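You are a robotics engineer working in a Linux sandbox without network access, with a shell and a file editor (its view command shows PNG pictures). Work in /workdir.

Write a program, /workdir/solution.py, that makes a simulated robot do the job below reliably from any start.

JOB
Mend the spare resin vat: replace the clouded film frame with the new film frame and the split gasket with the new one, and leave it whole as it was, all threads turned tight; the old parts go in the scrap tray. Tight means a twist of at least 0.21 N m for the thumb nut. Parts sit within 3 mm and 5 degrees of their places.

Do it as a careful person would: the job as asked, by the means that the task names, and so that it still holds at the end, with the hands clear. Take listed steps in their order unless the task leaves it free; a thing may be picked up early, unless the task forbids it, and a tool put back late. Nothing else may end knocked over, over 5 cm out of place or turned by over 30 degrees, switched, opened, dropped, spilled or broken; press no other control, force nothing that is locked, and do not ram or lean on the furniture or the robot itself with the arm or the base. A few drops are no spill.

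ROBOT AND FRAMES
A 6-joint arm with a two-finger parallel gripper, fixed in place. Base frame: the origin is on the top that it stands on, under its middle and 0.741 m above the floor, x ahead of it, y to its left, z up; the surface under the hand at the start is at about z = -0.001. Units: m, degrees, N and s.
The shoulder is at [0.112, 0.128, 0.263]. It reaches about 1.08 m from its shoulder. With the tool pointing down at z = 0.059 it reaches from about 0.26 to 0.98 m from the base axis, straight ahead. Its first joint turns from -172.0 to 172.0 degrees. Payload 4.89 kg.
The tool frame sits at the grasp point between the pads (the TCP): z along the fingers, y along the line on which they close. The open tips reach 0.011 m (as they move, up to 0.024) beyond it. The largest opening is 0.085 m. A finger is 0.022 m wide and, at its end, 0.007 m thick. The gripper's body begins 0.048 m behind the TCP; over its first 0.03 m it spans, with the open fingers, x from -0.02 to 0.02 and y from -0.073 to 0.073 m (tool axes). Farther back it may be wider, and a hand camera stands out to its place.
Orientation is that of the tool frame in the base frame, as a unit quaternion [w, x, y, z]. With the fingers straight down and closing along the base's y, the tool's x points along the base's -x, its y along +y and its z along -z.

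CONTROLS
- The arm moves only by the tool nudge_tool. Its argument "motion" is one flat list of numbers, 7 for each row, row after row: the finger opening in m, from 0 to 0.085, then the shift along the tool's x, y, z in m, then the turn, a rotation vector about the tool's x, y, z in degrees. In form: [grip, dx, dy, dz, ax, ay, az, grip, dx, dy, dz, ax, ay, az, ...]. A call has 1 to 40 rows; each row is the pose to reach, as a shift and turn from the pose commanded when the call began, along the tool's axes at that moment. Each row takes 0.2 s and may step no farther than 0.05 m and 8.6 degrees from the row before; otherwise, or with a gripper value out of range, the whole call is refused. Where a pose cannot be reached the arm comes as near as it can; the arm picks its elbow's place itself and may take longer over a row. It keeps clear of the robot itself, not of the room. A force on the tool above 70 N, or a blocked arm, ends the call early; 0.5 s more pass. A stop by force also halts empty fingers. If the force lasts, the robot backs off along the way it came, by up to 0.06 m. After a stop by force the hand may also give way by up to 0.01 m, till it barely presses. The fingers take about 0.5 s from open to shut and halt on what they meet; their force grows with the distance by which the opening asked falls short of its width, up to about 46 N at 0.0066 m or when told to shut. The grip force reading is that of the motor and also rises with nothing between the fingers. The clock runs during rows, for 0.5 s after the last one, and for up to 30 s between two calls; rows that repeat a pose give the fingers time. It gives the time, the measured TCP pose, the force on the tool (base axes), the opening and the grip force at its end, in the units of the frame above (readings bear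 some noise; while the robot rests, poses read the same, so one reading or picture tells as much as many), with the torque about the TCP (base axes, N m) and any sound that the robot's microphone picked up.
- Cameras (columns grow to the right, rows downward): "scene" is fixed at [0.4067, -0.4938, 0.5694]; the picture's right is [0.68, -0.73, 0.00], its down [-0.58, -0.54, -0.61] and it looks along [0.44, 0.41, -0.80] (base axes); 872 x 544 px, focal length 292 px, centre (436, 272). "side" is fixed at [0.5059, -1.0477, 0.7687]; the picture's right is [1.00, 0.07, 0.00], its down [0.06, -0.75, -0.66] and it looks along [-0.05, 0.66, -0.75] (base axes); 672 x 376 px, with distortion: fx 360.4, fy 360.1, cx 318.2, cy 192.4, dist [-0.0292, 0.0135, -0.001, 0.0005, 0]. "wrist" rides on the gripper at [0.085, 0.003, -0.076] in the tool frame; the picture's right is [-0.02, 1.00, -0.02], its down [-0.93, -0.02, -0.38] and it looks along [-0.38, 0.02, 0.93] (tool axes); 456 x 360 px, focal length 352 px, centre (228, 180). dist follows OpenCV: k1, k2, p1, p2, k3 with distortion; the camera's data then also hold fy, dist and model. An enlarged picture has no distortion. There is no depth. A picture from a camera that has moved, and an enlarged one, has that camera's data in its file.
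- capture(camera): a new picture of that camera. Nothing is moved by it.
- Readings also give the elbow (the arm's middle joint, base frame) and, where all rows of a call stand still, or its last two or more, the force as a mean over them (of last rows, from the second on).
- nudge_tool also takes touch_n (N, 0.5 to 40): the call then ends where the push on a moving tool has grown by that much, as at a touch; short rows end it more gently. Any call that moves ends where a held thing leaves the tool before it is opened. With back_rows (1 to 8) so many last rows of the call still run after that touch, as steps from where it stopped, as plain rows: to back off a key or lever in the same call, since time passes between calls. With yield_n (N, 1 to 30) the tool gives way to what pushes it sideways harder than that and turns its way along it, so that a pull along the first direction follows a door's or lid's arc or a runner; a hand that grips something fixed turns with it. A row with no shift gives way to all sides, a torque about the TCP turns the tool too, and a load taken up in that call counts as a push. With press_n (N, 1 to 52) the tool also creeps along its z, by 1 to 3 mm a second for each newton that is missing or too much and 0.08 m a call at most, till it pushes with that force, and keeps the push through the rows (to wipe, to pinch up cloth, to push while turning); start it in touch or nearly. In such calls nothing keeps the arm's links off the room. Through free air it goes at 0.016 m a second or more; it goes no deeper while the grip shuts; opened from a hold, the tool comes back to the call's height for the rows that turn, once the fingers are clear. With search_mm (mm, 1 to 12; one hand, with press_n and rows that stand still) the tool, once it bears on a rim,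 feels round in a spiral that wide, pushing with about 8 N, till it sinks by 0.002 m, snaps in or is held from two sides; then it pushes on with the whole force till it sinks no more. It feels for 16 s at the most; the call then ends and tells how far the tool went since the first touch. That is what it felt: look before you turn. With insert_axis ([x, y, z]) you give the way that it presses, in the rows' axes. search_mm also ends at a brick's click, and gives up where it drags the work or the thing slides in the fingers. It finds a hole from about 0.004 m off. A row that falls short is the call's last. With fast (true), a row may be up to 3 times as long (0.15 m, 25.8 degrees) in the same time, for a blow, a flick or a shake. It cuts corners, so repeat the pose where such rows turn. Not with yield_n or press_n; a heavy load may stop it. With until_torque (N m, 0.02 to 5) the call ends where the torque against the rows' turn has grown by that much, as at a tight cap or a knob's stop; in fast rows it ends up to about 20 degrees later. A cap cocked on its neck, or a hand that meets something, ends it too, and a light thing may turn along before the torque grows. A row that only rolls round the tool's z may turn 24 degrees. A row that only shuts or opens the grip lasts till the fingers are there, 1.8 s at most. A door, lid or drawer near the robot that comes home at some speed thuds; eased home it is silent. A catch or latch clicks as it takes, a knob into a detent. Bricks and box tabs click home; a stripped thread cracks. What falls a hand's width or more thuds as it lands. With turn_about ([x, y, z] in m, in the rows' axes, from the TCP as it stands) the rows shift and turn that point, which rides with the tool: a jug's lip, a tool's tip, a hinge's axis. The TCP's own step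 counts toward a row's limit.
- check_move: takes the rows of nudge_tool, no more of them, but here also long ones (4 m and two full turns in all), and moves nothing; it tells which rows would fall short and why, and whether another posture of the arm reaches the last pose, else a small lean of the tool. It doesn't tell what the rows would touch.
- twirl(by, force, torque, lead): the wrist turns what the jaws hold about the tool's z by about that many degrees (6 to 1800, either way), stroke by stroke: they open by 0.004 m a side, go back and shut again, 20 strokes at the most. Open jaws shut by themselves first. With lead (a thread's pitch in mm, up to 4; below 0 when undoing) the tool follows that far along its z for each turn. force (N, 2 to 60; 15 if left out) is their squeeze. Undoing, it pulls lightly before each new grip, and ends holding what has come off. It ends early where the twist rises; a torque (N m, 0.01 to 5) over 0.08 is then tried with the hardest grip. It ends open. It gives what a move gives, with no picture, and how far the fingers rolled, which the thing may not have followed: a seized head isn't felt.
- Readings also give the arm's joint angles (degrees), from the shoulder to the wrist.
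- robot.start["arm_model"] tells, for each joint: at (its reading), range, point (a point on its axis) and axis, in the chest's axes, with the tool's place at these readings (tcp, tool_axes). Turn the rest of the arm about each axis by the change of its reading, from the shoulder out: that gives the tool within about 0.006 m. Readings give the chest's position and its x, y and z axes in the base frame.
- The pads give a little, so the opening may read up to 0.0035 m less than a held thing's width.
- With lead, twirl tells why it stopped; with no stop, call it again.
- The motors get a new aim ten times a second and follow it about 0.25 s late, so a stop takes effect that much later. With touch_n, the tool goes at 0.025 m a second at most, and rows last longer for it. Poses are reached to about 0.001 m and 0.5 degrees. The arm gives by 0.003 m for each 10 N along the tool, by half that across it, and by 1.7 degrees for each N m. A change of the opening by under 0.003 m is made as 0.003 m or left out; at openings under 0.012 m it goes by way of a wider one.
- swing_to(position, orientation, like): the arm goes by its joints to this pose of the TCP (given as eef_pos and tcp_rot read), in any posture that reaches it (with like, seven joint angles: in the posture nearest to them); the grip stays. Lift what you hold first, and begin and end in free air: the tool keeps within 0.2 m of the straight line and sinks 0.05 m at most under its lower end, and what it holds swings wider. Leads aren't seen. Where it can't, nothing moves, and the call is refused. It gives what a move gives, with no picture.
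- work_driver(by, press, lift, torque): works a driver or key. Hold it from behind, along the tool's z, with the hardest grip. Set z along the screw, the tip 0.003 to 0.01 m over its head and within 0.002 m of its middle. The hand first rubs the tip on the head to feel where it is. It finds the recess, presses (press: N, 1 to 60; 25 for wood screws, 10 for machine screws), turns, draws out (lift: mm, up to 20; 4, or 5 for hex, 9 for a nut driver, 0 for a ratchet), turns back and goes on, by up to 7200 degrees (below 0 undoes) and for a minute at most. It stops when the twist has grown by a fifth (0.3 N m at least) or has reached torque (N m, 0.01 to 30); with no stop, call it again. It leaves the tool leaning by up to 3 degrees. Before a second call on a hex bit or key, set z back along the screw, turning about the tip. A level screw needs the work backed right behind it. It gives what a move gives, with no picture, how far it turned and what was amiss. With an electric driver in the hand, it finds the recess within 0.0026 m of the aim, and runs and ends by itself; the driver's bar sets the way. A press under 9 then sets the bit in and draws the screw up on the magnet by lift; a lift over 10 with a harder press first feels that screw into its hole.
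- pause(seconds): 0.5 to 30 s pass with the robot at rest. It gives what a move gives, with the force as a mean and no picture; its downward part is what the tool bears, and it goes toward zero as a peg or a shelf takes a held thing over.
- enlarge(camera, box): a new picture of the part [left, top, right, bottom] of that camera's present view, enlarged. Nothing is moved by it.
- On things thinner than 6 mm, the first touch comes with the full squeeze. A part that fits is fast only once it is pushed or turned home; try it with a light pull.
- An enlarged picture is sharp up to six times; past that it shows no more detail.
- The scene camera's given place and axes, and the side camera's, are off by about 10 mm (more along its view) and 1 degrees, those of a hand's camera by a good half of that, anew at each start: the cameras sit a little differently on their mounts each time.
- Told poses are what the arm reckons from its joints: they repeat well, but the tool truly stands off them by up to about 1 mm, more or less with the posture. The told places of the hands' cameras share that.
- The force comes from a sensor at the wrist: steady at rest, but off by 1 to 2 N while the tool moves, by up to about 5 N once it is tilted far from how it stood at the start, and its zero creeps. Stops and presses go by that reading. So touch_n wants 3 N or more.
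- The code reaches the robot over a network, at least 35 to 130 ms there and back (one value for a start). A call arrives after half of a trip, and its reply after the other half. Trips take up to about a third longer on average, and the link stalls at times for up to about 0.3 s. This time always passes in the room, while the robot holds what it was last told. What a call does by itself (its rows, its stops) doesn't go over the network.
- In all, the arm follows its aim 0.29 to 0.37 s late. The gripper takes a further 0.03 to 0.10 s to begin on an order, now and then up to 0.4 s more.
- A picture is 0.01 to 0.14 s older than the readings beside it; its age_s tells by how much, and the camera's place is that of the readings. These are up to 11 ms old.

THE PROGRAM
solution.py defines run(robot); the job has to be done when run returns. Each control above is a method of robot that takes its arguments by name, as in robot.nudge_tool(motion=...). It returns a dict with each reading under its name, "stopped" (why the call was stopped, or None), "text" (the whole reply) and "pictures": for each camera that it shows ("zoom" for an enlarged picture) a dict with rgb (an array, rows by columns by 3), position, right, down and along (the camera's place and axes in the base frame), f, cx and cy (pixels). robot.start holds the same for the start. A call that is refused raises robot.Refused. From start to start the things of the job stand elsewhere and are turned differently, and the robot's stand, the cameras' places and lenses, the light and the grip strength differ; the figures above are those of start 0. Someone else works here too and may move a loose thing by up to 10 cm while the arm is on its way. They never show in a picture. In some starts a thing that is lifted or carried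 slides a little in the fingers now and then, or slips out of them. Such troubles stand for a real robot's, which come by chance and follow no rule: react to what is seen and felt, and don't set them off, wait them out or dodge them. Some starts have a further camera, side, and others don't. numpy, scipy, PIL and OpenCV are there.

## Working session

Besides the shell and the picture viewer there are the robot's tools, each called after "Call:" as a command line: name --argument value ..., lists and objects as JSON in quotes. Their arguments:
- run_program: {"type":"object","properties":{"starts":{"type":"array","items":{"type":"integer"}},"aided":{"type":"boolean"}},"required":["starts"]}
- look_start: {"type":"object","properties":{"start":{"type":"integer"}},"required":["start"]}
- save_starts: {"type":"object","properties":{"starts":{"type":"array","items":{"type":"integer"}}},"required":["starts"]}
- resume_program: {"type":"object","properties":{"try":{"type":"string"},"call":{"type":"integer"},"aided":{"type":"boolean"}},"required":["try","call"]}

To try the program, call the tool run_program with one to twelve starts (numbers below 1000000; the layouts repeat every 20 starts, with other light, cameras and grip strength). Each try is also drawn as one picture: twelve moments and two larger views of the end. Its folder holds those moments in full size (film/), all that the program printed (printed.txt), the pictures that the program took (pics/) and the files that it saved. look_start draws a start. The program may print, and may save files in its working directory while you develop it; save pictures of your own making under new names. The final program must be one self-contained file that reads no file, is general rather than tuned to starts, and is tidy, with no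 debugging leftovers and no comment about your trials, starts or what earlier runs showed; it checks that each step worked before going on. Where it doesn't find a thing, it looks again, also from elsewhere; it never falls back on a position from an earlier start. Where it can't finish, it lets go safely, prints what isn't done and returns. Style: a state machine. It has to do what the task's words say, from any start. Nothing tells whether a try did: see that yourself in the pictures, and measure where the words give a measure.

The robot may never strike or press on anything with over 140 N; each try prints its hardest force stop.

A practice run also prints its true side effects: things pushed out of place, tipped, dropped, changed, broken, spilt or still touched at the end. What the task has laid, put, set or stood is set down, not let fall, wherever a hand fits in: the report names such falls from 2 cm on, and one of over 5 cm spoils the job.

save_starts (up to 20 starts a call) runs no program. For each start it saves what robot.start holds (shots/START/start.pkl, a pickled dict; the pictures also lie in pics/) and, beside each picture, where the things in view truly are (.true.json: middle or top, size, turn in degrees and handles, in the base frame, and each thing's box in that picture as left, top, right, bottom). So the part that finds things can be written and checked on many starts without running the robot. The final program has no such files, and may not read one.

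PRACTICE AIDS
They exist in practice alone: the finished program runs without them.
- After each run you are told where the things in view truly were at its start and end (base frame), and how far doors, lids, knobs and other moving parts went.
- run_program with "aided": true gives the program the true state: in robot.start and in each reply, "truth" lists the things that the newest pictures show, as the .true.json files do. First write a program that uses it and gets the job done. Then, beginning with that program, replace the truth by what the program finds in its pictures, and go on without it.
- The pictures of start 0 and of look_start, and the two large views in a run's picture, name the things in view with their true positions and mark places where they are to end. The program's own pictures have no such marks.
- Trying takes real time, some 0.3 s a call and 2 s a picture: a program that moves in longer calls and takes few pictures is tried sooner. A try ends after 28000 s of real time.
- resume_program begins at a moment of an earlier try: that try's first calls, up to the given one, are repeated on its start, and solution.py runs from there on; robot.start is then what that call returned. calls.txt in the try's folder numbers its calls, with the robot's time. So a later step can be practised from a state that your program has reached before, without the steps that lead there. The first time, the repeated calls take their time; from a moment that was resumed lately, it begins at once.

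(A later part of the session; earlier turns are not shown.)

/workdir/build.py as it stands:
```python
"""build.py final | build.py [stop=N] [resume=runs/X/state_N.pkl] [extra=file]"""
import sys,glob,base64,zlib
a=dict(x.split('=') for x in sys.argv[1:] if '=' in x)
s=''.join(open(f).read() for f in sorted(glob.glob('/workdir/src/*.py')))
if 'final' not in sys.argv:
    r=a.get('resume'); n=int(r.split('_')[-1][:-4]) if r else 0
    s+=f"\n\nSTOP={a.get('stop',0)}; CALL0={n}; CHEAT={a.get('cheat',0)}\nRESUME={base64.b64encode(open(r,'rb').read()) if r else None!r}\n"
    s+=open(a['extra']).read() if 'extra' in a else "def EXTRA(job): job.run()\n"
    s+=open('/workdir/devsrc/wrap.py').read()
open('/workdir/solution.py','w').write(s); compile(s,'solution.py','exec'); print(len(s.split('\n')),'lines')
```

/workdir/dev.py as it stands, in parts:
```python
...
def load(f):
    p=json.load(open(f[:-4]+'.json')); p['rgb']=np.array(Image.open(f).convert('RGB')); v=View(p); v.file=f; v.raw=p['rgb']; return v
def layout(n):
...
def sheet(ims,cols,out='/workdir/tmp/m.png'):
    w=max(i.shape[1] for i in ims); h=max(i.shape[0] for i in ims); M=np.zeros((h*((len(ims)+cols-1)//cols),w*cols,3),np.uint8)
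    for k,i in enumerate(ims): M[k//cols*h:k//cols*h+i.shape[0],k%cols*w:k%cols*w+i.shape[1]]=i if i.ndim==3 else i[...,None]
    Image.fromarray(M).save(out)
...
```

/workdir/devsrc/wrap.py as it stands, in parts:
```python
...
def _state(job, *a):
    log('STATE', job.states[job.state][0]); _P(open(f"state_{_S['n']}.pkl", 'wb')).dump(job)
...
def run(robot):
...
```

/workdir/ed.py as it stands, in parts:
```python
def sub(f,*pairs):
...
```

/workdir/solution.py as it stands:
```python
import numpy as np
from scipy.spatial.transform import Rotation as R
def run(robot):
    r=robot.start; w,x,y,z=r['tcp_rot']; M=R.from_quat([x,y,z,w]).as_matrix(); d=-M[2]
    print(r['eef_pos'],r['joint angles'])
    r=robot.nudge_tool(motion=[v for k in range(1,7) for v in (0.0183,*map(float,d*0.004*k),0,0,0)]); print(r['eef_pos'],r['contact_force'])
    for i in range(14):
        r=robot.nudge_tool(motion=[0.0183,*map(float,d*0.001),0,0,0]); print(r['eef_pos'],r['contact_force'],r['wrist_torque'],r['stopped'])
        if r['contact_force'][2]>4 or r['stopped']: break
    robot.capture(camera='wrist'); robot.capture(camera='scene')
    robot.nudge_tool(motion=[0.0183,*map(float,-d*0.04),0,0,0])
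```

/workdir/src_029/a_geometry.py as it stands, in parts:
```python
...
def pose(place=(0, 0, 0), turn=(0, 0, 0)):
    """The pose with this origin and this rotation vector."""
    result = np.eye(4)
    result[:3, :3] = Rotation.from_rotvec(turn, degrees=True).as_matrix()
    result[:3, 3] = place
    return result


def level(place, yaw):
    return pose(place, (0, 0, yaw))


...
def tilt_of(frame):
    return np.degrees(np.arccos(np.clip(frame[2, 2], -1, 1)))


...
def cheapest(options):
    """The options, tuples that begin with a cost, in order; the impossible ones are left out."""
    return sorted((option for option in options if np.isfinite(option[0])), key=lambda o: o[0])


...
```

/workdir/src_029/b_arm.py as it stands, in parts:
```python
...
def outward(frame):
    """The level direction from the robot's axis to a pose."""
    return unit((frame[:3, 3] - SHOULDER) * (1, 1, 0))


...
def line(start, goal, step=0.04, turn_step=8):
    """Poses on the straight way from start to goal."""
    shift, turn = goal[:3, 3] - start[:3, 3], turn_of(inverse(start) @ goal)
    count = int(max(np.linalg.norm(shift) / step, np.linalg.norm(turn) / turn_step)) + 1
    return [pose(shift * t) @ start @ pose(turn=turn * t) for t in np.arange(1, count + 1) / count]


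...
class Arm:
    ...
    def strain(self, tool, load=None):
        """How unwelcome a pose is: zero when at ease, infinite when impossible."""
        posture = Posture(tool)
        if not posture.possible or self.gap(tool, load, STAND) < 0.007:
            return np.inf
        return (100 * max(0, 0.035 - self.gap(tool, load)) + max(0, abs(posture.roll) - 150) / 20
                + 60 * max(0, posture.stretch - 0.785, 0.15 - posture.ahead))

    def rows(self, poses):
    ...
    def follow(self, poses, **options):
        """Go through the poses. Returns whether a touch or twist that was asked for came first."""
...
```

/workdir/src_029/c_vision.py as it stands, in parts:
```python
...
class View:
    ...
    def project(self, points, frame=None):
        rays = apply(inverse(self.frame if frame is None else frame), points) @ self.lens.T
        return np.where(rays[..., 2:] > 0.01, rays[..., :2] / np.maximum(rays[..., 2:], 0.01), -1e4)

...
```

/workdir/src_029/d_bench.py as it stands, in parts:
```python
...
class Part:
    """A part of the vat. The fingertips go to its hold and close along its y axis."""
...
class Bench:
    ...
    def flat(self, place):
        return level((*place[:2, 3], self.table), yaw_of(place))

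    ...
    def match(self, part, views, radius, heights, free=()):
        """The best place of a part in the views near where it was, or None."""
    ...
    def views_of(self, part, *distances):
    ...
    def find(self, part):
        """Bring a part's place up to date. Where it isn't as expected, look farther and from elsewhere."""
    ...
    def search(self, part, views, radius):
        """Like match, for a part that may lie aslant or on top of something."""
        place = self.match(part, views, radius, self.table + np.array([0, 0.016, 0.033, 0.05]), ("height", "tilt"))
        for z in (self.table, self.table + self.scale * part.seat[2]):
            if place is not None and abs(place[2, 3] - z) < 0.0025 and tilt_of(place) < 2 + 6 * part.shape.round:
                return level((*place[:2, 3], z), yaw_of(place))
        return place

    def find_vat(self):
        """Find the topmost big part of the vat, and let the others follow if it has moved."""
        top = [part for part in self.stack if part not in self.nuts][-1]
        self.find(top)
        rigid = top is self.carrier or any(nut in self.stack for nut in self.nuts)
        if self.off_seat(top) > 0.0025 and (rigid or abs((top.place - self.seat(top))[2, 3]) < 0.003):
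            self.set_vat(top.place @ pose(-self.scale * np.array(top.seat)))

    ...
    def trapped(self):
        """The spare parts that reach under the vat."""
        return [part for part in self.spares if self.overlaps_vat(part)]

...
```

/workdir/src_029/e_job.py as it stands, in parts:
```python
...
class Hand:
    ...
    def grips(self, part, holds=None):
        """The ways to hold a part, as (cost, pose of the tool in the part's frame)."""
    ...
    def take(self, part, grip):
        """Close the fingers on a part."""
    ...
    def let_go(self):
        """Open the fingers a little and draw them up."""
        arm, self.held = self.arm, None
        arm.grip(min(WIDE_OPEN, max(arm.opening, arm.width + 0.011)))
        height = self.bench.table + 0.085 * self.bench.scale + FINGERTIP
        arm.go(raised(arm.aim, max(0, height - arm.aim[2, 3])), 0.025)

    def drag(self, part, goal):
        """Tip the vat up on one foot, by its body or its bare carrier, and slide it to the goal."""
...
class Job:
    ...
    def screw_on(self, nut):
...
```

View /workdir/tmp/m.png

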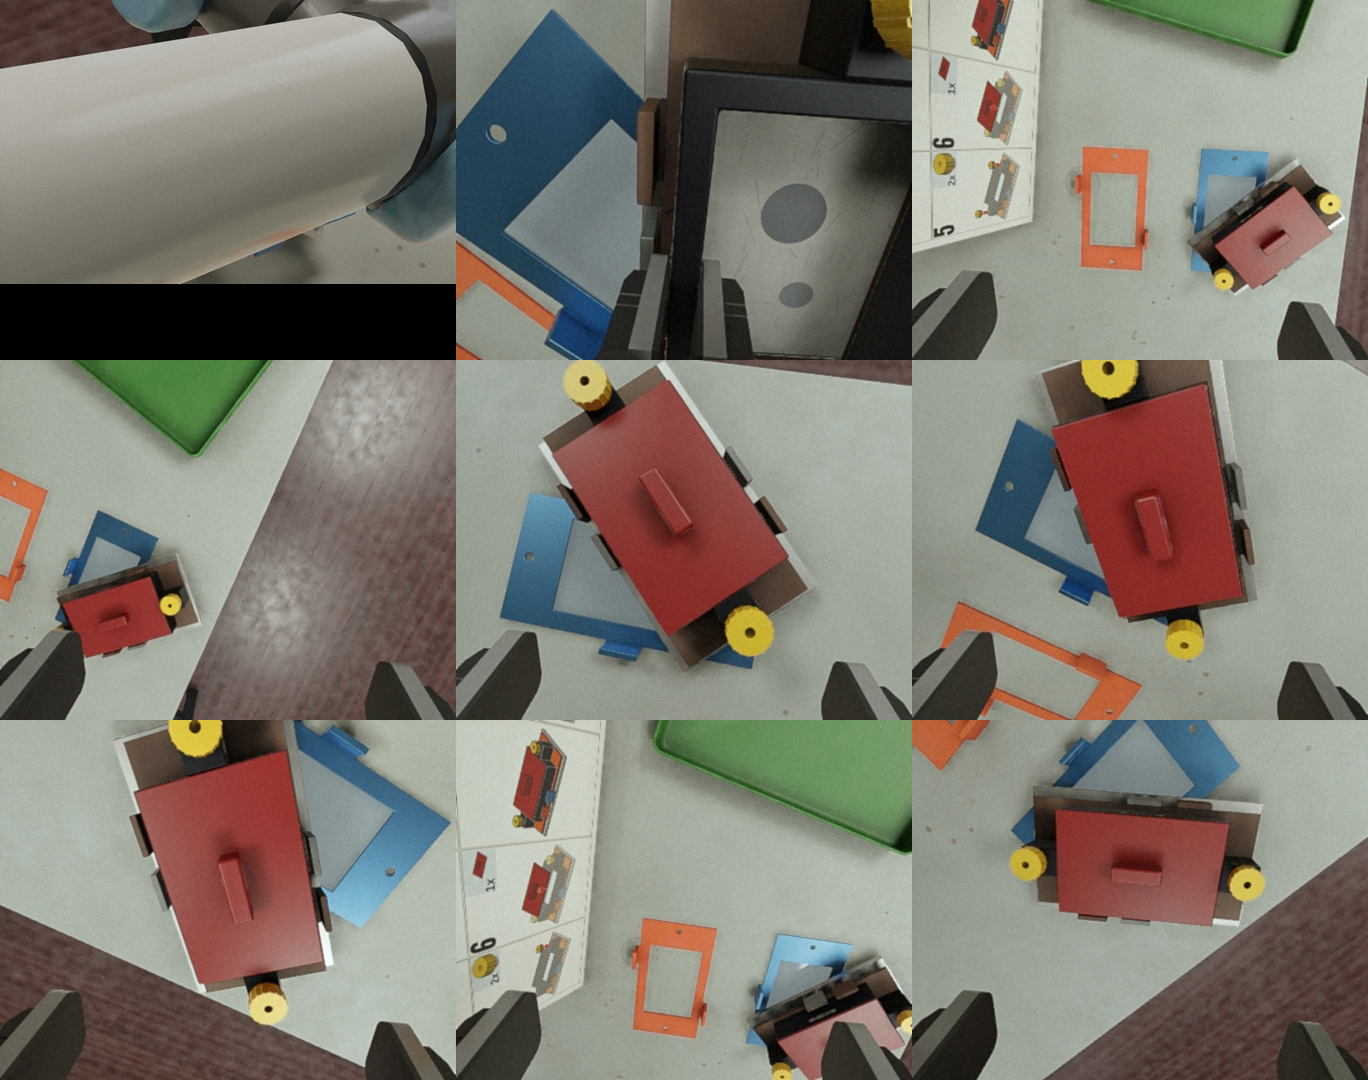

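```bash
cd /workdir && cat > tmp/q.py <<'E'
from dev import *
for n in (12,7):
    T=layout(n)
    for k,t in T.items(): print(n,k,t if k=='nuts' else {a:t[a] for a in ('centre','yaw','tilt','foot_top_z','size') if a in t})
ims=[]
c=np.array(layout(12)['vat carrier']['centre'])
for f in sorted(glob.glob('shots/*/pics/*.png')):
    if int(f.split('/')[1])%20!=12: continue
    v=load(f); p=v.project(c-[.03,.06,0]); d=np.linalg.norm(c-v.frame[:3,3]); h=v.lens[0,0]*.25/d
    if 0<p[0]<v.raw.shape[1] and 0<p[1]<v.raw.shape[0]:
        ims.append(np.array(Image.fromarray(v.raw).crop((p[0]-h,p[1]-h*.75,p[0]+h,p[1]+h*.75)).resize((460,345),Image.BICUBIC))); print(f)
sheet(ims[:6],3)
E
./py tmp/q.py
```

```text
12 vat carrier {'centre': [0.183, 0.399, 0.035], 'yaw': 60.0, 'tilt': 5, 'foot_top_z': [0.0, 0.071], 'size': [0.214, 0.122, 0.061]}
12 new film frame {'centre': [0.129, 0.284, 0.015], 'yaw': 64.0, 'tilt': 2, 'foot_top_z': [0.0, 0.03], 'size': [0.206, 0.118, 0.021]}
12 new gasket {'centre': [-0.006, 0.352, 0.011], 'yaw': 60.0, 'tilt': 0, 'foot_top_z': [0.0, 0.021], 'size': [0.206, 0.118, 0.021]}
12 vat body {'centre': [0.182, 0.4, 0.038], 'yaw': 60.0, 'tilt': 5, 'foot_top_z': [0.017, 0.058], 'size': [0.206, 0.093, 0.033]}
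12 dust cover {'centre': [0.18, 0.402, 0.061], 'yaw': 60.0, 'tilt': 5, 'foot_top_z': [0.044, 0.078], 'size': [0.14, 0.091, 0.026]}
12 thumb nut {'centre': [0.226, 0.478, 0.064], 'yaw': -63.0, 'tilt': 5, 'foot_top_z': [0.053, 0.074], 'size': [0.026, 0.026, 0.018]}
12 nuts {(0.135, 0.322, 0.065), (0.136, 0.322, 0.065), (0.226, 0.478, 0.064)}
12 clouded film frame {'centre': [0.183, 0.399, 0.026], 'yaw': 60.0, 'tilt': 5, 'foot_top_z': [0.01, 0.042], 'size': [0.206, 0.118, 0.021]}
12 split gasket {'centre': [0.183, 0.399, 0.029], 'yaw': 60.0, 'tilt': 5, 'foot_top_z': [0.013, 0.045], 'size': [0.206, 0.118, 0.021]}
12 scrap tray {'centre': [0.449, 0.762, 0.016], 'yaw': 37.0, 'tilt': 0, 'foot_top_z': [0.0, 0.032], 'size': [0.271, 0.298, 0.032]}
12 leaflet {'centre': [0.083, 0.824, 0.128], 'yaw': 59.0, 'tilt': 0, 'foot_top_z': [0.0, 0.256], 'size': [0.406, 0.186, 0.256]}
7 vat carrier {'centre': [0.343, -0.841, 0.034], 'yaw': 43.0, 'tilt': 4, 'foot_top_z': [-0.003, 0.07], 'size': [0.205, 0.118, 0.059]}
7 new film frame {'centre': [0.292, -0.821, 0.009], 'yaw': 89.0, 'tilt': 1, 'foot_top_z': [-0.002, 0.02], 'size': [0.198, 0.114, 0.021]}
7 new gasket {'centre': [0.112, -0.826, 0.008], 'yaw': 90.0, 'tilt': 0, 'foot_top_z': [-0.002, 0.018], 'size': [0.198, 0.114, 0.021]}
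7 vat body {'centre': [0.344, -0.84, 0.038], 'yaw': 43.0, 'tilt': 2, 'foot_top_z': [0.019, 0.058], 'size': [0.198, 0.09, 0.032]}
7 dust cover {'centre': [0.342, -0.84, 0.061], 'yaw': 43.0, 'tilt': 2, 'foot_top_z': [0.046, 0.076], 'size': [0.134, 0.088, 0.025]}
7 thumb nut {'centre': [0.404, -0.781, 0.065], 'yaw': 47.0, 'tilt': 4, 'foot_top_z': [0.055, 0.075], 'size': [0.025, 0.025, 0.018]}
7 nuts {(0.278, -0.9, 0.061), (0.404, -0.781, 0.065), (0.279, -0.9, 0.061), (0.405, -0.781, 0.065)}
7 clouded film frame {'centre': [0.345, -0.841, 0.028], 'yaw': 43.0, 'tilt': 2, 'foot_top_z': [0.014, 0.041], 'size': [0.198, 0.114, 0.021]}
7 split gasket {'centre': [0.344, -0.841, 0.03], 'yaw': 43.0, 'tilt': 2, 'foot_top_z': [0.017, 0.044], 'size': [0.198, 0.114, 0.021]}
7 scrap tray {'centre': [0.237, -0.434, 0.014], 'yaw': -104.0, 'tilt': 0, 'foot_top_z': [-0.002, 0.03], 'size': [0.256, 0.301, 0.032]}
shots/12/pics/000_scene.png
shots/12/pics/000_side.png
shots/12/pics/000_wrist.png
shots/32/pics/000_scene.png
shots/32/pics/000_side.png
```

View /workdir/tmp/m.png

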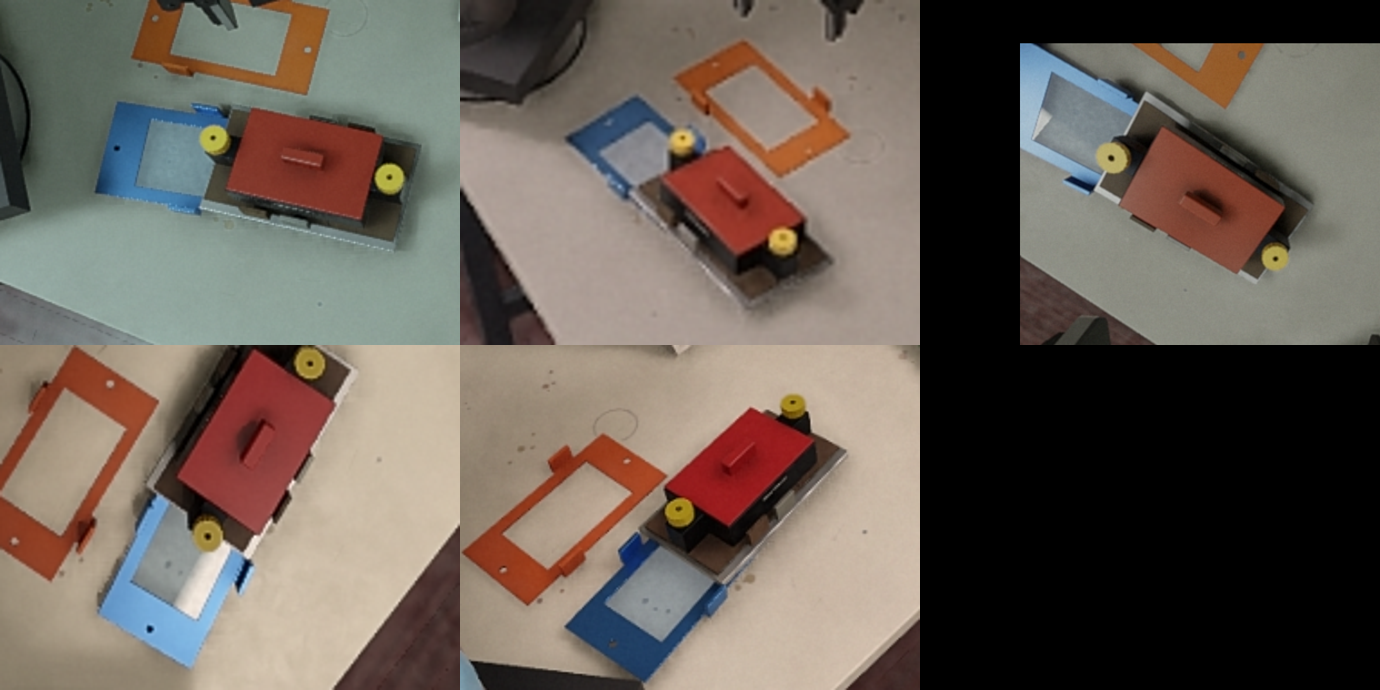

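```bash
cd /workdir && cat ed.py && python3 - <<'E'
from ed import sub
sub('d',("(-0.045, 0.0495, 0.004), 0.022)","(-0.045, 0.0495, 0.002), 0.022)"),
 ("""        self.old_frame = Part("clouded frame", OLD_FRAME, (0, 0, 0.01), (0, TAB_Y, 0.0055), 0.005)
        self.new_frame = Part("new frame", NEW_FRAME, (0, 0, 0.01), (0, TAB_Y, 0.0055), 0.005)
        tab = (GASKET_TAB_X, TAB_Y, 0.0055)
""","""        self.old_frame = Part("clouded frame", OLD_FRAME, (0, 0, 0.01), (0, TAB_Y, 0.006), 0.005)
        self.new_frame = Part("new frame", NEW_FRAME, (0, 0, 0.01), (0, TAB_Y, 0.006), 0.005)
        tab = (GASKET_TAB_X, TAB_Y, 0.006)
"""),
 ("""        place = self.match(part, self.views_of(part, near), 0.03, [expected[2, 3]])
""","""        views = self.views_of(part, near, near)
        place = self.search(part, views, 0.03) if tilt_of(expected) > 0.5 else self.match(part, views, 0.03, [expected[2, 3]])
"""))
sub('e',("part.thickness + 0.013","part.thickness + 0.01"),
 ("(12 if bench.trapped() else 3)","(18 if bench.trapped() else 3)"),
 ("""        for at in (start @ tip, goal @ tip, goal):
            arm.follow(line(arm.aim, at @ seat @ grip, 0.007, 2))
""","""        for at in (start, goal):
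            arm.follow(line(arm.aim, at @ tip @ seat @ grip, 0.007, 2))
        for tool in line(arm.aim, goal @ seat @ grip, 0.004, 2):
            if arm.reading["contact_force"][2] < 3:
                arm.follow([tool])
"""))
E
cat > tmp/x7.py <<'E'
def EXTRA(job):
    b,h=job.bench,job.hand
    full=job.states; job.states=full[:2]; job.run()
    if b.carrier.place[1,3]>-0.8:
        job.states=full; job.run(); return
    def nudge(d):
        b.find_vat(); g=pose(-d*outward(b.carrier.place))@b.flat(b.carrier.place)
        h.drag(b.body,g); b.find_vat(); b.find(b.new_frame); _state(job)
    nudge(0.04)
    for n in b.nuts: job.screw_on(n)
    nudge(0.025)
E
python3 build.py extra=tmp/x7.py
```

```text
def sub(f,*pairs):
    f='/workdir/src/'+{'a':'a_geometry','b':'b_arm','c':'c_vision','d':'d_bench','e':'e_job'}[f]+'.py' if len(f)==1 else f
    s=open(f).read()
    for p in pairs:
        if len(p)==2:
            assert s.count(p[0])==1,(f,p[0],s.count(p[0])); s=s.replace(*p)
        else:
            a=s.index(p[0]); b=s.index(p[1],a); s=s[:a]+p[2]+s[b:]
    open(f,'w').write(s)
1507 lines
```

Call:
run_program --starts '[7,11,12,0,1,4]' --aided true

```text
start 7: the program ran to its end; ended at 191 s after 164 calls; force stops 0; side effects: none; picture: runs/031_start7/film.png
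truly, at the start (base frame, m): vat carrier middle [0.344, -0.841, 0.034], turned 43.0 degrees; new film frame middle [0.293, -0.821, 0.009], turned 89.0 degrees; new gasket middle [0.113, -0.826, 0.008], turned 90.0 degrees; vat body middle [0.344, -0.84, 0.038], turned 43.0 degrees; dust cover middle [0.343, -0.84, 0.061], turned 43.0 degrees; thumb nut middle [0.279, -0.9, 0.061], turned -114.0 degrees; thumb nut middle [0.405, -0.781, 0.065], turned 47.0 degrees; clouded film frame middle [0.346, -0.841, 0.028], turned 43.0 degrees; split gasket middle [0.345, -0.841, 0.03], turned 43.0 degrees; scrap tray top [0.237, -0.434, 0.002], turned -104.0 degrees; scrap tray middle [0.237, -0.434, 0.014], turned -104.0 degrees
truly, at the end (base frame, m): vat carrier middle [0.332, -0.802, 0.028], turned 43.0 degrees; new film frame middle [0.277, -0.779, 0.009], turned 92.0 degrees; new gasket middle [0.113, -0.826, 0.008], turned 90.0 degrees; vat body middle [0.333, -0.801, 0.038], turned 43.0 degrees; dust cover middle [0.388, -0.623, 0.01], turned 64.0 degrees; thumb nut middle [0.27, -0.862, 0.064], turned -114.0 degrees; thumb nut middle [0.396, -0.743, 0.062], turned 49.0 degrees; clouded film frame middle [0.333, -0.802, 0.027], turned 43.0 degrees; split gasket middle [0.332, -0.801, 0.03], turned 43.0 degrees; scrap tray top [0.237, -0.434, 0.002], turned -104.0 degrees; scrap tray middle [0.237, -0.434, 0.014], turned -104.0 degrees; leaflet middle [-0.104, -0.616, 0.141], turned 86.0 degrees
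The vat is mended.
~~^^^^^^
  File "solution.py", line 1415, in nudge
    h.drag(b.body,g); b.find_vat(); b.find(b.new_frame); _state(job)
                                                         ~~~~~~^^^^^
  File "solution.py", line 1472, in _state
    log('STATE', job.states[job.state][0]); _P(open(f"state_{_S['n']}.pkl", 'wb')).dump(job)
                 ~~~~~~~~~~^^^^^^^^^^^
IndexError: list index out of range

start 11: the program ran to its end; ended at 1211 s after 812 calls; force stops 0; side effects: none; picture: runs/031_start11/film.png
truly, at the start (base frame, m): vat carrier middle [0.324, 0.08, 0.039], turned -28.0 degrees; new film frame middle [0.312, 0.129, 0.01], turned 10.0 degrees; new gasket middle [0.287, 0.276, 0.01], turned 9.0 degrees; vat body middle [0.324, 0.08, 0.043], turned -27.0 degrees; dust cover middle [0.325, 0.081, 0.067], turned -28.0 degrees; thumb nut middle [0.242, 0.125, 0.066], turned 35.0 degrees; thumb nut middle [0.404, 0.039, 0.072], turned -28.0 degrees; clouded film frame middle [0.324, 0.079, 0.031], turned -27.0 degrees; split gasket middle [0.324, 0.079, 0.034], turned -27.0 degrees; scrap tray top [0.817, 0.278, 0.003], turned -5.0 degrees; scrap tray middle [0.817, 0.278, 0.014], turned -5.0 degrees; leaflet middle [0.43, 0.535, 0.141], turned 10.0 degrees
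truly, at the end (base frame, m): vat carrier middle [0.323, 0.079, 0.03], turned -28.0 degrees; new film frame middle [0.324, 0.079, 0.021], turned -28.0 degrees; new gasket middle [0.324, 0.079, 0.024], turned -28.0 degrees; vat body middle [0.324, 0.079, 0.032], turned -28.0 degrees; dust cover middle [0.324, 0.078, 0.057], turned -27.0 degrees; thumb nut middle [0.242, 0.122, 0.059], turned 12.0 degrees; thumb nut middle [0.405, 0.036, 0.059], turned -95.0 degrees; clouded film frame middle [0.822, 0.342, 0.014], turned -5.0 degrees; split gasket middle [0.811, 0.215, 0.014], turned -5.0 degrees; scrap tray top [0.816, 0.278, 0.003], turned -5.0 degrees
The vat is mended.
The vat is mended.
['108:stopped in row 6: the held thing left the tool; th', '733:the fingers did not get the dust cover']

start 12: the program ran to its end; ended at 231 s after 189 calls; force stops 0; side effects: none; picture: runs/031_start12/film.png
truly, at the start (base frame, m): vat carrier middle [0.183, 0.399, 0.035], turned 60.0 degrees; new film frame middle [0.129, 0.284, 0.015], turned 64.0 degrees; new gasket middle [-0.006, 0.352, 0.011], turned 60.0 degrees; vat body middle [0.182, 0.4, 0.038], turned 60.0 degrees; dust cover middle [0.18, 0.402, 0.061], turned 60.0 degrees; thumb nut middle [0.136, 0.322, 0.065], turned 24.0 degrees; thumb nut middle [0.226, 0.478, 0.064], turned -63.0 degrees; clouded film frame middle [0.183, 0.399, 0.026], turned 60.0 degrees; split gasket middle [0.183, 0.399, 0.029], turned 60.0 degrees; scrap tray top [0.449, 0.762, 0.004], turned 37.0 degrees; leaflet middle [0.083, 0.824, 0.128], turned 59.0 degrees
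truly, at the end (base frame, m): vat carrier middle [0.192, 0.472, 0.035], turned 61.0 degrees; new film frame middle [0.141, 0.354, 0.014], turned 62.0 degrees; new gasket middle [-0.006, 0.352, 0.011], turned 60.0 degrees; vat body middle [0.192, 0.473, 0.037], turned 61.0 degrees; dust cover middle [0.431, 0.482, 0.013], turned 41.0 degrees; thumb nut middle [0.147, 0.394, 0.065], turned 25.0 degrees; thumb nut middle [0.233, 0.553, 0.064], turned -61.0 degrees; clouded film frame middle [0.193, 0.473, 0.026], turned 61.0 degrees; split gasket middle [0.192, 0.473, 0.029], turned 61.0 degrees; scrap tray top [0.449, 0.762, 0.004], turned 37.0 degrees; leaflet middle [0.083, 0.824, 0.128], turned 59.0 degrees; scrap tray middle [0.449, 0.762, 0.016], turned 37.0 degrees
The vat is mended.
Stopped: the fingers met something on their way to the vat body. Not done: stand the vat free, take the first nut off, take the second nut off, take the body off, scrap the split gasket, scrap the clouded frame, free the new parts, fit the new frame, fit the new gasket, fit the body, tighten the first nut, tighten the second nut, put the vat back, fit the cover.
['109:stopped in row 12: the held thing left the tool; t', '139:the fingers met something on their way to the vat ', '155:the fingers met something on their way to the vat ', '171:the fingers met something on their way to the vat ', '187:the fingers met something on their way to the vat ']

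start 0: the program ran to its end; ended at 751 s after 556 calls; force stops 0; side effects: none; picture: runs/031_start0/film.png
truly, at the start (base frame, m): vat carrier middle [0.406, -0.241, 0.029], turned 2.0 degrees; new film frame middle [0.244, -0.274, 0.011], turned -25.0 degrees; new gasket middle [0.307, -0.137, 0.016], turned -25.0 degrees; vat body middle [0.406, -0.241, 0.031], turned 2.0 degrees; dust cover middle [0.406, -0.242, 0.054], turned 2.0 degrees; thumb nut middle [0.32, -0.244, 0.056], turned 2.0 degrees; thumb nut middle [0.492, -0.238, 0.056], turned -170.0 degrees; clouded film frame middle [0.406, -0.24, 0.02], turned 2.0 degrees; split gasket middle [0.406, -0.24, 0.023], turned 2.0 degrees; scrap tray top [0.705, -0.563, 0.002], turned -48.0 degrees; leaflet middle [0.589, -0.1, 0.123], turned -43.0 degrees
truly, at the end (base frame, m): vat carrier middle [0.48, -0.307, 0.029], turned 2.0 degrees; new film frame middle [0.318, -0.34, 0.011], turned -25.0 degrees; new gasket middle [0.381, -0.204, 0.016], turned -24.0 degrees; vat body middle [0.385, -0.494, 0.019], turned -38.0 degrees; dust cover middle [0.3, 0.175, 0.011], turned 42.0 degrees; thumb nut middle [0.665, -0.351, 0.007], turned 131.0 degrees; thumb nut middle [0.624, -0.311, 0.007], turned -13.0 degrees; clouded film frame middle [0.479, -0.306, 0.02], turned 2.0 degrees; split gasket middle [0.385, -0.494, 0.011], turned -38.0 degrees; scrap tray top [0.705, -0.563, 0.002], turned -48.0 degrees; leaflet middle [0.589, -0.1, 0.123], turned -43.0 degrees; scrap tray middle [0.705, -0.563, 0.013], turned -48.0 degrees
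The vat is mended.
Stopped: the split gasket is not to be seen. Not done: scrap the split gasket, scrap the clouded frame, free the new parts, fit the new frame, fit the new gasket, fit the body, tighten the first nut, tighten the second nut, put the vat back, fit the cover.
['398:the split gasket is not to be seen', '437:the split gasket is not to be seen', '476:the split gasket is not to be seen', '515:the split gasket is not to be seen', '554:the split gasket is not to be seen']

start 1: the program ran to its end; ended at 673 s after 476 calls; force stops 0; side effects: none; picture: runs/031_start1/film.png
truly, at the start (base frame, m): vat carrier middle [0.358, -0.32, 0.028], turned -46.0 degrees; new film frame middle [0.225, -0.281, 0.008], turned -34.0 degrees; new gasket middle [0.309, -0.157, 0.01], turned -34.0 degrees; vat body middle [0.358, -0.32, 0.031], turned -46.0 degrees; dust cover middle [0.358, -0.32, 0.054], turned -46.0 degrees; thumb nut middle [0.297, -0.258, 0.056], turned -46.0 degrees; thumb nut middle [0.42, -0.383, 0.056], turned -30.0 degrees; clouded film frame middle [0.358, -0.32, 0.019], turned -46.0 degrees; split gasket middle [0.358, -0.32, 0.022], turned -46.0 degrees; scrap tray top [0.697, -0.574, 0.002], turned -38.0 degrees; leaflet middle [0.66, -0.119, 0.136], turned -41.0 degrees
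truly, at the end (base frame, m): vat carrier middle [0.439, -0.398, 0.033], turned -38.0 degrees; new film frame middle [0.225, -0.282, 0.008], turned -34.0 degrees; new gasket middle [0.37, -0.241, 0.023], turned -27.0 degrees; vat body middle [0.566, -0.335, 0.014], turned -47.0 degrees; dust cover middle [0.322, -0.451, 0.01], turned -46.0 degrees; thumb nut middle [0.416, -0.511, 0.007], turned -144.0 degrees; thumb nut middle [0.488, -0.531, 0.007], turned -103.0 degrees; clouded film frame middle [0.766, -0.586, 0.012], turned -128.0 degrees; split gasket middle [0.649, -0.537, 0.012], turned -128.0 degrees; scrap tray top [0.697, -0.574, 0.002], turned -38.0 degrees; leaflet middle [0.66, -0.119, 0.136], turned -41.0 degrees
The vat is mended.
Stopped: the new gasket is stuck under the carrier. Not done: free the new parts, fit the new frame, fit the new gasket, fit the body, tighten the first nut, tighten the second nut, put the vat back, fit the cover.
['352:the fingers met something on their way to the spli', '466:the new gasket is stuck under the carrier', '468:the new gasket is stuck under the carrier', '470:the new gasket is stuck under the carrier', '472:the new gasket is stuck under the carrier', '474:the new gasket is stuck under the carrier']

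start 4: the program ran to its end; ended at 679 s after 507 calls; force stops 0; side effects: none; picture: runs/031_start4/film.png
truly, at the start (base frame, m): vat carrier middle [0.189, -0.613, 0.02], turned -34.0 degrees; new film frame middle [0.065, -0.463, 0.002], turned -66.0 degrees; new gasket middle [0.202, -0.402, 0.001], turned -66.0 degrees; vat body middle [0.189, -0.613, 0.023], turned -34.0 degrees; dust cover middle [0.19, -0.613, 0.046], turned -34.0 degrees; thumb nut middle [0.116, -0.564, 0.048], turned -132.0 degrees; thumb nut middle [0.263, -0.663, 0.049], turned 47.0 degrees; clouded film frame middle [0.189, -0.613, 0.011], turned -34.0 degrees; split gasket middle [0.189, -0.613, 0.014], turned -34.0 degrees; scrap tray top [0.2, -0.878, -0.006], turned -92.0 degrees; leaflet middle [0.543, -0.676, 0.122], turned -92.0 degrees
truly, at the end (base frame, m): vat carrier middle [0.319, -0.612, 0.02], turned 12.0 degrees; new film frame middle [0.125, -0.597, 0.002], turned -20.0 degrees; new gasket middle [0.202, -0.402, 0.001], turned -66.0 degrees; vat body middle [0.06, -0.438, 0.006], turned -43.0 degrees; dust cover middle [0.324, -0.273, 0.003], turned -34.0 degrees; thumb nut middle [0.244, -0.538, -0.001], turned -159.0 degrees; thumb nut middle [0.355, -0.699, -0.001], turned 90.0 degrees; clouded film frame middle [0.113, -0.877, 0.019], turned 88.0 degrees; split gasket middle [0.261, -0.882, 0.005], turned 88.0 degrees; scrap tray top [0.2, -0.878, -0.006], turned -92.0 degrees; scrap tray middle [0.2, -0.878, 0.006], turned -92.0 degrees; leaflet middle [0.543, -0.676, 0.122], turned -92.0 degrees
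The vat is mended.
Stopped: the new frame is stuck under the carrier. Not done: free the new parts, fit the new frame, fit the new gasket, fit the body, tighten the first nut, tighten the second nut, put the vat back, fit the cover.
['438:the new frame is stuck under the carrier', '499:the new frame is stuck under the carrier', '501:the new frame is stuck under the carrier', '503:the new frame is stuck under the carrier', '505:the new frame is stuck under the carrier']
```

```bash
cd /workdir && f() { W=170 ./lg $1 $2 $3 | grep -v "] fit\|] spot\|short"; }; f 031_start11 102 150 | grep -v "w 0.085"; echo; f 031_start12 102 140 | grep -v "w 0.085"; echo; f 031_start7 100 170 | grep -v "w 0.085"
```

```text
[103 123s] . n 13 [0.302, 0.1395, 0.1097] j6 32.1 F [-0.4, -0.5, -0.4] T [0.08, -0.07, 0.01] w 0.0183 
[104 124s] . n 1 [0.3022, 0.1408, 0.0833] j6 31.9 F [-0.6, 0.0, 0.6] T [0.02, -0.11, 0.01] w 0.0183 
[105 126s] . n 8 {'touch_n': 6} [0.3026, 0.1396, 0.0536] j6 31.6 F [-1.1, -1.2, -0.4] T [0.18, -0.16, 0.02] w 0.0183 
[106 127s] . n 1 [0.3029, 0.1399, 0.0539] j6 31.7 F [-1.66, -2.73, 1.08] T [0.32, -0.24, 0.11] w 0.0087 
[107 130s] . n 11 [0.315, 0.1179, 0.0961] j6 9.8 F [-2.0, 1.0, -8.1] T [-0.01, -0.31, -0.09] w 0.0087 
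[108 132s] . n 22 [0.3506, 0.1233, 0.0982] j6 12.5 F [-1.0, -2.0, -0.1] T [0.29, -0.15, -0.08] w 0.0 stopped in row 6: the held thing left the tool; the commanded pose is
[108 132s] SETBACK free_vat stopped in row 6: the held thing left the tool; the commanded pose is now the measured one
[108 132s] RECOVER
[109 133s] . n 1 [0.3507, 0.1234, 0.0981] j6 12.5 F [-0.75, -2.14, -0.35] T [0.28, -0.07, -0.07] w 0.0109 
[110 134s] . n 1 [0.3511, 0.1235, 0.1098] j6 12.5 F [-0.3, -2.0, -1.0] T [0.32, -0.03, -0.08] w 0.0109 
[110 134s] STATE stand the vat free
[132 167s] found vat body (344.5,76.6,23.2 y152.5 t4.8) ERR [-0.1 0.8 -1.9] yaw -0.5 truetilt 5
[134 167s] plan vat body grip (46.2,-42.6,32.7 y0.0 t0.0) goal (560.2,118.5,14.8 y152.5 t0.0) strain [0.0, 0.0]
[136 172s] . n 13 [0.3269, 0.136, 0.1148] j6 27.9 F [0.1, -0.8, 0.2] T [0.11, 0.0, -0.01] w 0.0183 
[137 173s] . n 1 [0.3287, 0.1362, 0.0874] j6 28.0 F [-0.7, -1.5, 0.5] T [0.23, -0.12, -0.01] w 0.0183 
[138 175s] . n 8 {'touch_n': 6} [0.326, 0.1358, 0.058] j6 27.9 F [-0.7, -1.1, 0.6] T [0.16, -0.12, -0.01] w 0.0183 
[139 176s] . n 1 [0.326, 0.1357, 0.0576] j6 28.1 F [-0.99, -0.65, 3.13] T [-0.24, -0.16, 0.09] w 0.0087 
[140 179s] . n 9 [0.3324, 0.1161, 0.0952] j6 10.3 F [-1.1, 0.6, -9.8] T [0.09, -0.15, -0.07] w 0.0087 
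[141 184s] . n 22 [0.4823, 0.1436, 0.0976] j6 19.1 F [-1.4, -1.7, -13.9] T [0.56, -0.01, -0.18] w 0.0087 
[142 187s] . n 10 [0.5502, 0.1566, 0.0975] j6 21.7 F [-0.9, -2.8, -13.4] T [0.59, 0.04, -0.22] w 0.0087 
[143 188s] . n 1 [0.5497, 0.1587, 0.0939] j6 22.6 F [-0.9, -2.3, -14.5] T [0.62, -0.02, -0.14] w 0.0087 
[144 189s] . n 1 [0.5485, 0.1604, 0.0907] j6 23.4 F [-2.0, -0.5, -10.8] T [0.52, 0.05, -0.19] w 0.0087 
[145 190s] . n 1 [0.5477, 0.1617, 0.0877] j6 24.2 F [-2.0, 0.9, -10.4] T [0.49, 0.05, -0.13] w 0.0087 
[146 190s] . n 1 [0.5467, 0.1632, 0.0841] j6 24.8 F [-3.6, 1.2, -11.3] T [0.44, -0.08, -0.23] w 0.0087 
[147 191s] . n 1 [0.546, 0.1647, 0.0804] j6 25.7 F [-1.7, 1.6, -10.8] T [0.48, -0.04, -0.03] w 0.0087 
[148 192s] . n 1 [0.5453, 0.1659, 0.0768] j6 26.5 F [-1.7, 1.3, -10.7] T [0.58, -0.03, -0.02] w 0.0087 
[149 193s] . n 1 [0.5444, 0.1673, 0.073] j6 27.3 F [-1.0, 0.4, -12.2] T [0.62, 0.03, 0.0] w 0.0087 
[150 194s] . n 1 [0.5437, 0.1688, 0.0696] j6 28.0 F [-0.7, 0.2, -12.4] T [0.43, -0.03, -0.02] w 0.0087 

[103 112s] . n 12 [0.1834, 0.3549, 0.1312] j6 -7.4 F [0.2, 0.5, 0.6] T [-0.08, 0.03, 0.0] w 0.0184 
[104 113s] . n 1 [0.18, 0.3571, 0.0949] j6 -6.7 F [0.1, 0.4, 0.8] T [-0.06, 0.02, 0.0] w 0.0184 
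[105 115s] . n 8 {'touch_n': 6} [0.1833, 0.3558, 0.0666] j6 -7.3 F [0.1, 0.1, 1.0] T [-0.02, 0.0, 0.01] w 0.0184 TOUCH r8
[106 116s] . n 1 {'touch_n': 6} [0.1825, 0.3547, 0.0665] j6 -6.9 F [0.1, -0.1, 0.5] T [0.01, 0.0, 0.01] w 0.0184 TOUCH r1
[107 118s] . n 1 [0.183, 0.3552, 0.0664] j6 -7.4 F [0.57, -0.76, 1.2] T [-0.1, 0.14, -0.03] w 0.0088 
[108 120s] . n 8 [0.1844, 0.3786, 0.1073] j6 -0.7 F [-1.3, 0.3, -12.4] T [-0.26, -0.39, 0.07] w 0.0088 
[109 123s] . n 16 [0.2167, 0.4471, 0.1108] j6 -0.3 F [-1.0, 0.5, 1.9] T [0.01, -0.13, 0.04] w 0.0 stopped in row 12: the held thing left the tool; the commanded pose is 
[109 123s] SETBACK free_vat stopped in row 12: the held thing left the tool; the commanded pose is now the measured one
[109 123s] RECOVER
[110 124s] . n 1 [0.2166, 0.4475, 0.1107] j6 -0.3 F [-1.03, 0.11, 1.72] T [0.06, -0.14, 0.05] w 0.0108 
[111 125s] . n 1 [0.2166, 0.4477, 0.1138] j6 -0.3 F [-1.2, 0.6, 1.0] T [-0.06, -0.16, 0.06] w 0.0108 
[111 125s] STATE stand the vat free
[132 153s] found vat body (192.3,472.5,17.5 y60.6 t4.3) ERR [ 0.1 1. -3.8] yaw -0.4 truetilt 5
[134 153s] plan vat body grip (-45.8,-42.3,42.8 y180.0 t0.0) goal (216.9,508.0,18.9 y60.8 t0.0) strain [0.0, 0.0]
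[136 158s] . n 13 [0.2032, 0.4133, 0.1294] j6 -5.2 F [0.2, 0.6, 0.4] T [-0.09, 0.03, 0.0] w 0.0184 
[137 159s] . n 1 [0.2016, 0.4146, 0.0936] j6 -5.0 F [0.1, 0.6, 0.4] T [-0.09, 0.02, -0.01] w 0.0184 
[138 161s] . n 8 {'touch_n': 6} [0.2037, 0.4138, 0.0669] j6 -5.2 F [-0.8, 0.6, 0.4] T [-0.07, -0.11, 0.01] w 0.0184 TOUCH r8
[139 162s] . n 1 {'touch_n': 6} [0.2036, 0.4135, 0.0671] j6 -5.2 F [-0.5, 0.1, 0.0] T [-0.03, -0.07, 0.01] w 0.0184 TOUCH r1
[139 162s] SETBACK free_vat the fingers met something on their way to the vat body
[139 162s] RECOVER
[140 163s] . n 1 [0.2036, 0.4136, 0.0669] j6 -5.2 F [-0.04, 0.03, 0.16] T [-0.01, -0.03, 0.0] w 0.0296 

[100 103s] . n 5 [0.283, -0.8411, 0.1044] j6 52.0 F [-0.1, -0.3, 0.5] T [0.05, -0.02, 0.01] w 0.018 
[101 104s] . n 1 [0.2819, -0.8408, 0.0788] j6 51.9 F [-0.8, 0.2, 0.3] T [-0.03, -0.12, 0.01] w 0.018 
[102 106s] . n 8 {'touch_n': 6} [0.2827, -0.841, 0.0483] j6 51.6 F [-0.5, -0.2, 0.5] T [0.02, -0.08, 0.01] w 0.018 
[103 108s] . n 1 [0.2827, -0.8411, 0.0483] j6 51.7 F [0.14, -1.48, 0.45] T [0.16, -0.01, -0.02] w 0.0083 
[104 110s] . n 11 [0.3065, -0.8355, 0.0931] j6 59.1 F [-0.2, 1.0, -12.7] T [-0.2, 0.43, 0.04] w 0.0083 
[105 112s] . n 6 [0.2939, -0.7979, 0.0931] j6 58.9 F [0.1, 0.3, -12.1] T [-0.23, 0.22, -0.06] w 0.0083 
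[106 113s] . n 1 [0.2921, -0.7981, 0.0896] j6 58.1 F [1.0, 0.5, -11.1] T [-0.21, 0.18, -0.06] w 0.0083 
[107 114s] . n 1 [0.2902, -0.7983, 0.0868] j6 57.8 F [-2.5, 0.8, -9.4] T [-0.18, 0.15, 0.08] w 0.0083 
[108 115s] . n 1 [0.2885, -0.7988, 0.0832] j6 57.1 F [-1.1, 0.9, -8.7] T [-0.3, 0.07, -0.04] w 0.0083 
[109 116s] . n 1 [0.2865, -0.7989, 0.0792] j6 56.6 F [-1.5, 1.2, -9.6] T [-0.16, 0.23, 0.09] w 0.0083 
[110 117s] . n 1 [0.2853, -0.7993, 0.0768] j6 56.2 F [-2.3, 0.3, -8.8] T [-0.05, 0.16, 0.04] w 0.0083 
[111 118s] . n 1 [0.2841, -0.7995, 0.0731] j6 55.8 F [-2.5, 0.4, -9.2] T [-0.06, 0.19, 0.07] w 0.0083 
[112 119s] . n 1 [0.2826, -0.7997, 0.0696] j6 55.4 F [-0.2, 0.2, -9.7] T [0.25, 0.11, -0.04] w 0.0083 
[113 120s] . n 1 [0.2804, -0.8002, 0.0664] j6 54.8 F [-0.3, 0.0, -8.5] T [0.24, 0.2, -0.11] w 0.0083 
[114 121s] . n 1 [0.2792, -0.8006, 0.0628] j6 54.3 F [-1.0, 0.4, -8.7] T [0.32, 0.09, -0.04] w 0.0083 
[115 122s] . n 1 [0.2779, -0.8009, 0.0591] j6 53.8 F [-2.0, 0.6, -9.6] T [0.23, 0.13, 0.05] w 0.0083 
[116 122s] . n 1 [0.2766, -0.8006, 0.0569] j6 53.5 F [1.4, 1.4, -5.8] T [0.22, 0.21, -0.02] w 0.0083 
[117 124s] . n 1 [0.2748, -0.8011, 0.055] j6 52.7 F [2.0, 2.7, -5.2] T [0.22, 0.18, 0.11] w 0.0083 
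[118 124s] . n 1 [0.273, -0.8019, 0.0529] j6 51.9 F [-0.7, 1.0, 0.9] T [0.29, -0.15, 0.12] w 0.0083 
[119 125s] . n 1 [0.2711, -0.8021, 0.0503] j6 51.2 F [-0.7, 2.0, 5.5] T [0.32, -0.31, 0.14] w 0.0083 
[120 127s] . n 1 [0.2714, -0.8018, 0.0511] j6 51.4 F [-0.59, 0.41, -1.25] T [-0.09, -0.19, 0.0] w 0.0194 
[121 129s] . n 3 [0.2718, -0.8018, 0.1017] j6 52.2 F [-0.5, 1.3, -0.1] T [-0.18, -0.08, 0.01] w 0.0202 
[143 161s] found vat body (331.1,-799.9,19.2 y43.4 t5.2) ERR [-0.8 0.1 -2.8] yaw 0.4 truetilt 6
[164 191s] found new frame (276.5,-778.4,-2.4 y92.1 t0.0) ERR [-0.5 0.6 -1.2] yaw 0.1 truetilt 0
[164 191s] Traceback (most recent call last):
 File "solution.py", line 1503, in run
 EXTRA(job)
 ~~~~~^^^^^
 File "solution.py", line 1416, in EXTRA
 nudge(0.04)
 ~~~~~^^^^^^
 File "solution.py", line 1415, in nudge
 h.drag(b.body,g); b.find_vat(); b.find(b.new_frame); _state(job)
 ~~~~~~^^^^^
 File "solution.py", line 1472, in _state
 log('STATE', job.states[job.state][0]); _P(open(f"state_{_S['n']}.pkl", 'wb')).dump(job)
 ~~~~~~~~~~^^^^^^^^^^^
IndexError: list index out of range
```

```bash
cd /workdir
ls runs/031_start7/*.pkl | grep state; cat > tmp/x7.py <<'E'
def EXTRA(job):
    b,h,a=job.bench,job.hand,job.arm
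    a.reading=job.robot.start; a.aim=a.pose
    f=b.new_frame; f.place=level((.2765,-.7784,b.table+.001),92.1); s=b.scale
    edge=s*np.array([0,-PLATE_HALF[1],0])
    tip=lambda t: f.place@pose(edge,(t,0,0))@pose(-edge)
    g=cheapest((c+max(a.strain(tip(t)@g) for t in(0,20)),g) for c,g in h.grips(f,[f.hold]))[0][1]
    h.take(f,g)
    def show(t):
        job.robot.capture(camera='wrist'); job.robot.capture(camera='scene')
        print(t,a.width,a.reading['contact_force'],a.reading['wrist_torque'],*[(x['centre'],x['yaw'],x['tilt']) for n in('vat carrier','new film frame') for x in _T.get(n,[]) if 'centre' in x])
    last=0
    for t in (0,6,12,18,24,30,36,42):
        way=[tip(u)@g for u in np.linspace(last,t,4)[1:]]
        if job.robot.check_move(motion=a.rows(way)).get('would fall short'): print('short',t); break
        a.follow(way); show(t); last=t
    a.follow([tip(u)@g for u in np.linspace(last,2,16)[1:]]); show(0); h.let_go()
E
python3 build.py extra=tmp/x7.py resume=$(ls runs/031_start7/state_*.pkl | sort -t_ -k3 -n | tail -1)
```

```text
runs/031_start7/state_0.pkl
runs/031_start7/state_68.pkl
1513 lines
```

Call:
resume_program --try "031_start7" --call 164 --aided true

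```text
start 7: the program ran to its end; ended at 206 s after 19 calls; force stops 0; side effects: the hand isn't clear of spare vat tub; picture: runs/032_start7/film.png
truly, at the start (base frame, m): vat carrier middle [0.344, -0.841, 0.034], turned 43.0 degrees; new film frame middle [0.293, -0.821, 0.009], turned 89.0 degrees; new gasket middle [0.113, -0.826, 0.008], turned 90.0 degrees; vat body middle [0.344, -0.84, 0.038], turned 43.0 degrees; dust cover middle [0.343, -0.84, 0.061], turned 43.0 degrees; thumb nut middle [0.279, -0.9, 0.061], turned -114.0 degrees; thumb nut middle [0.405, -0.781, 0.065], turned 47.0 degrees; clouded film frame middle [0.346, -0.841, 0.028], turned 43.0 degrees; split gasket middle [0.345, -0.841, 0.03], turned 43.0 degrees; scrap tray top [0.237, -0.434, 0.002], turned -104.0 degrees; scrap tray middle [0.237, -0.434, 0.014], turned -104.0 degrees
truly, at the end (base frame, m): vat carrier middle [0.332, -0.801, 0.028], turned 44.0 degrees; new film frame middle [0.277, -0.78, 0.009], turned 93.0 degrees; new gasket middle [0.113, -0.826, 0.008], turned 90.0 degrees; vat body middle [0.333, -0.801, 0.038], turned 44.0 degrees; dust cover middle [0.389, -0.623, 0.01], turned 64.0 degrees; thumb nut middle [0.271, -0.862, 0.064], turned -107.0 degrees; thumb nut middle [0.395, -0.741, 0.062], turned 95.0 degrees; clouded film frame middle [0.333, -0.801, 0.027], turned 44.0 degrees; split gasket middle [0.333, -0.801, 0.03], turned 44.0 degrees; scrap tray top [0.237, -0.434, 0.002], turned -104.0 degrees; scrap tray middle [0.237, -0.434, 0.014], turned -104.0 degrees; leaflet middle [-0.104, -0.616, 0.141], turned 86.0 degrees
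0 0.0043 [-1.1, 4.3, -0.4] [-0.07, 0.08, 0.25] ([0.33, -0.8, 0.034], 44.0, 4) ([0.277, -0.779, 0.009], 92.0, 1)
6 0.0047 [2.3, 2.8, -3.2] [0.0, 0.22, 0.36] ([0.334, -0.8, 0.034], 44.0, 2) ([0.279, -0.779, 0.014], 92.0, 6)
12 0.0047 [-1.7, 2.2, -1.5] [-0.2, -0.47, 0.17] ([0.334, -0.802, 0.035], 44.0, 4) ([0.278, -0.78, 0.018], 92.0, 9)
Traceback (most recent call last):
  File "solution.py", line 1509, in run
    EXTRA(job)
    ~~~~~^^^^^
  File "solution.py", line 1423, in EXTRA
    a.follow(way); show(t); last=t
    ~~~~~~~~^^^^^
  File "solution.py", line 268, in follow
    raise Setback(stopped)
<run_path>.Setback: stopped in row 3: the held thing left the tool; the commanded pose is now the measured one
```

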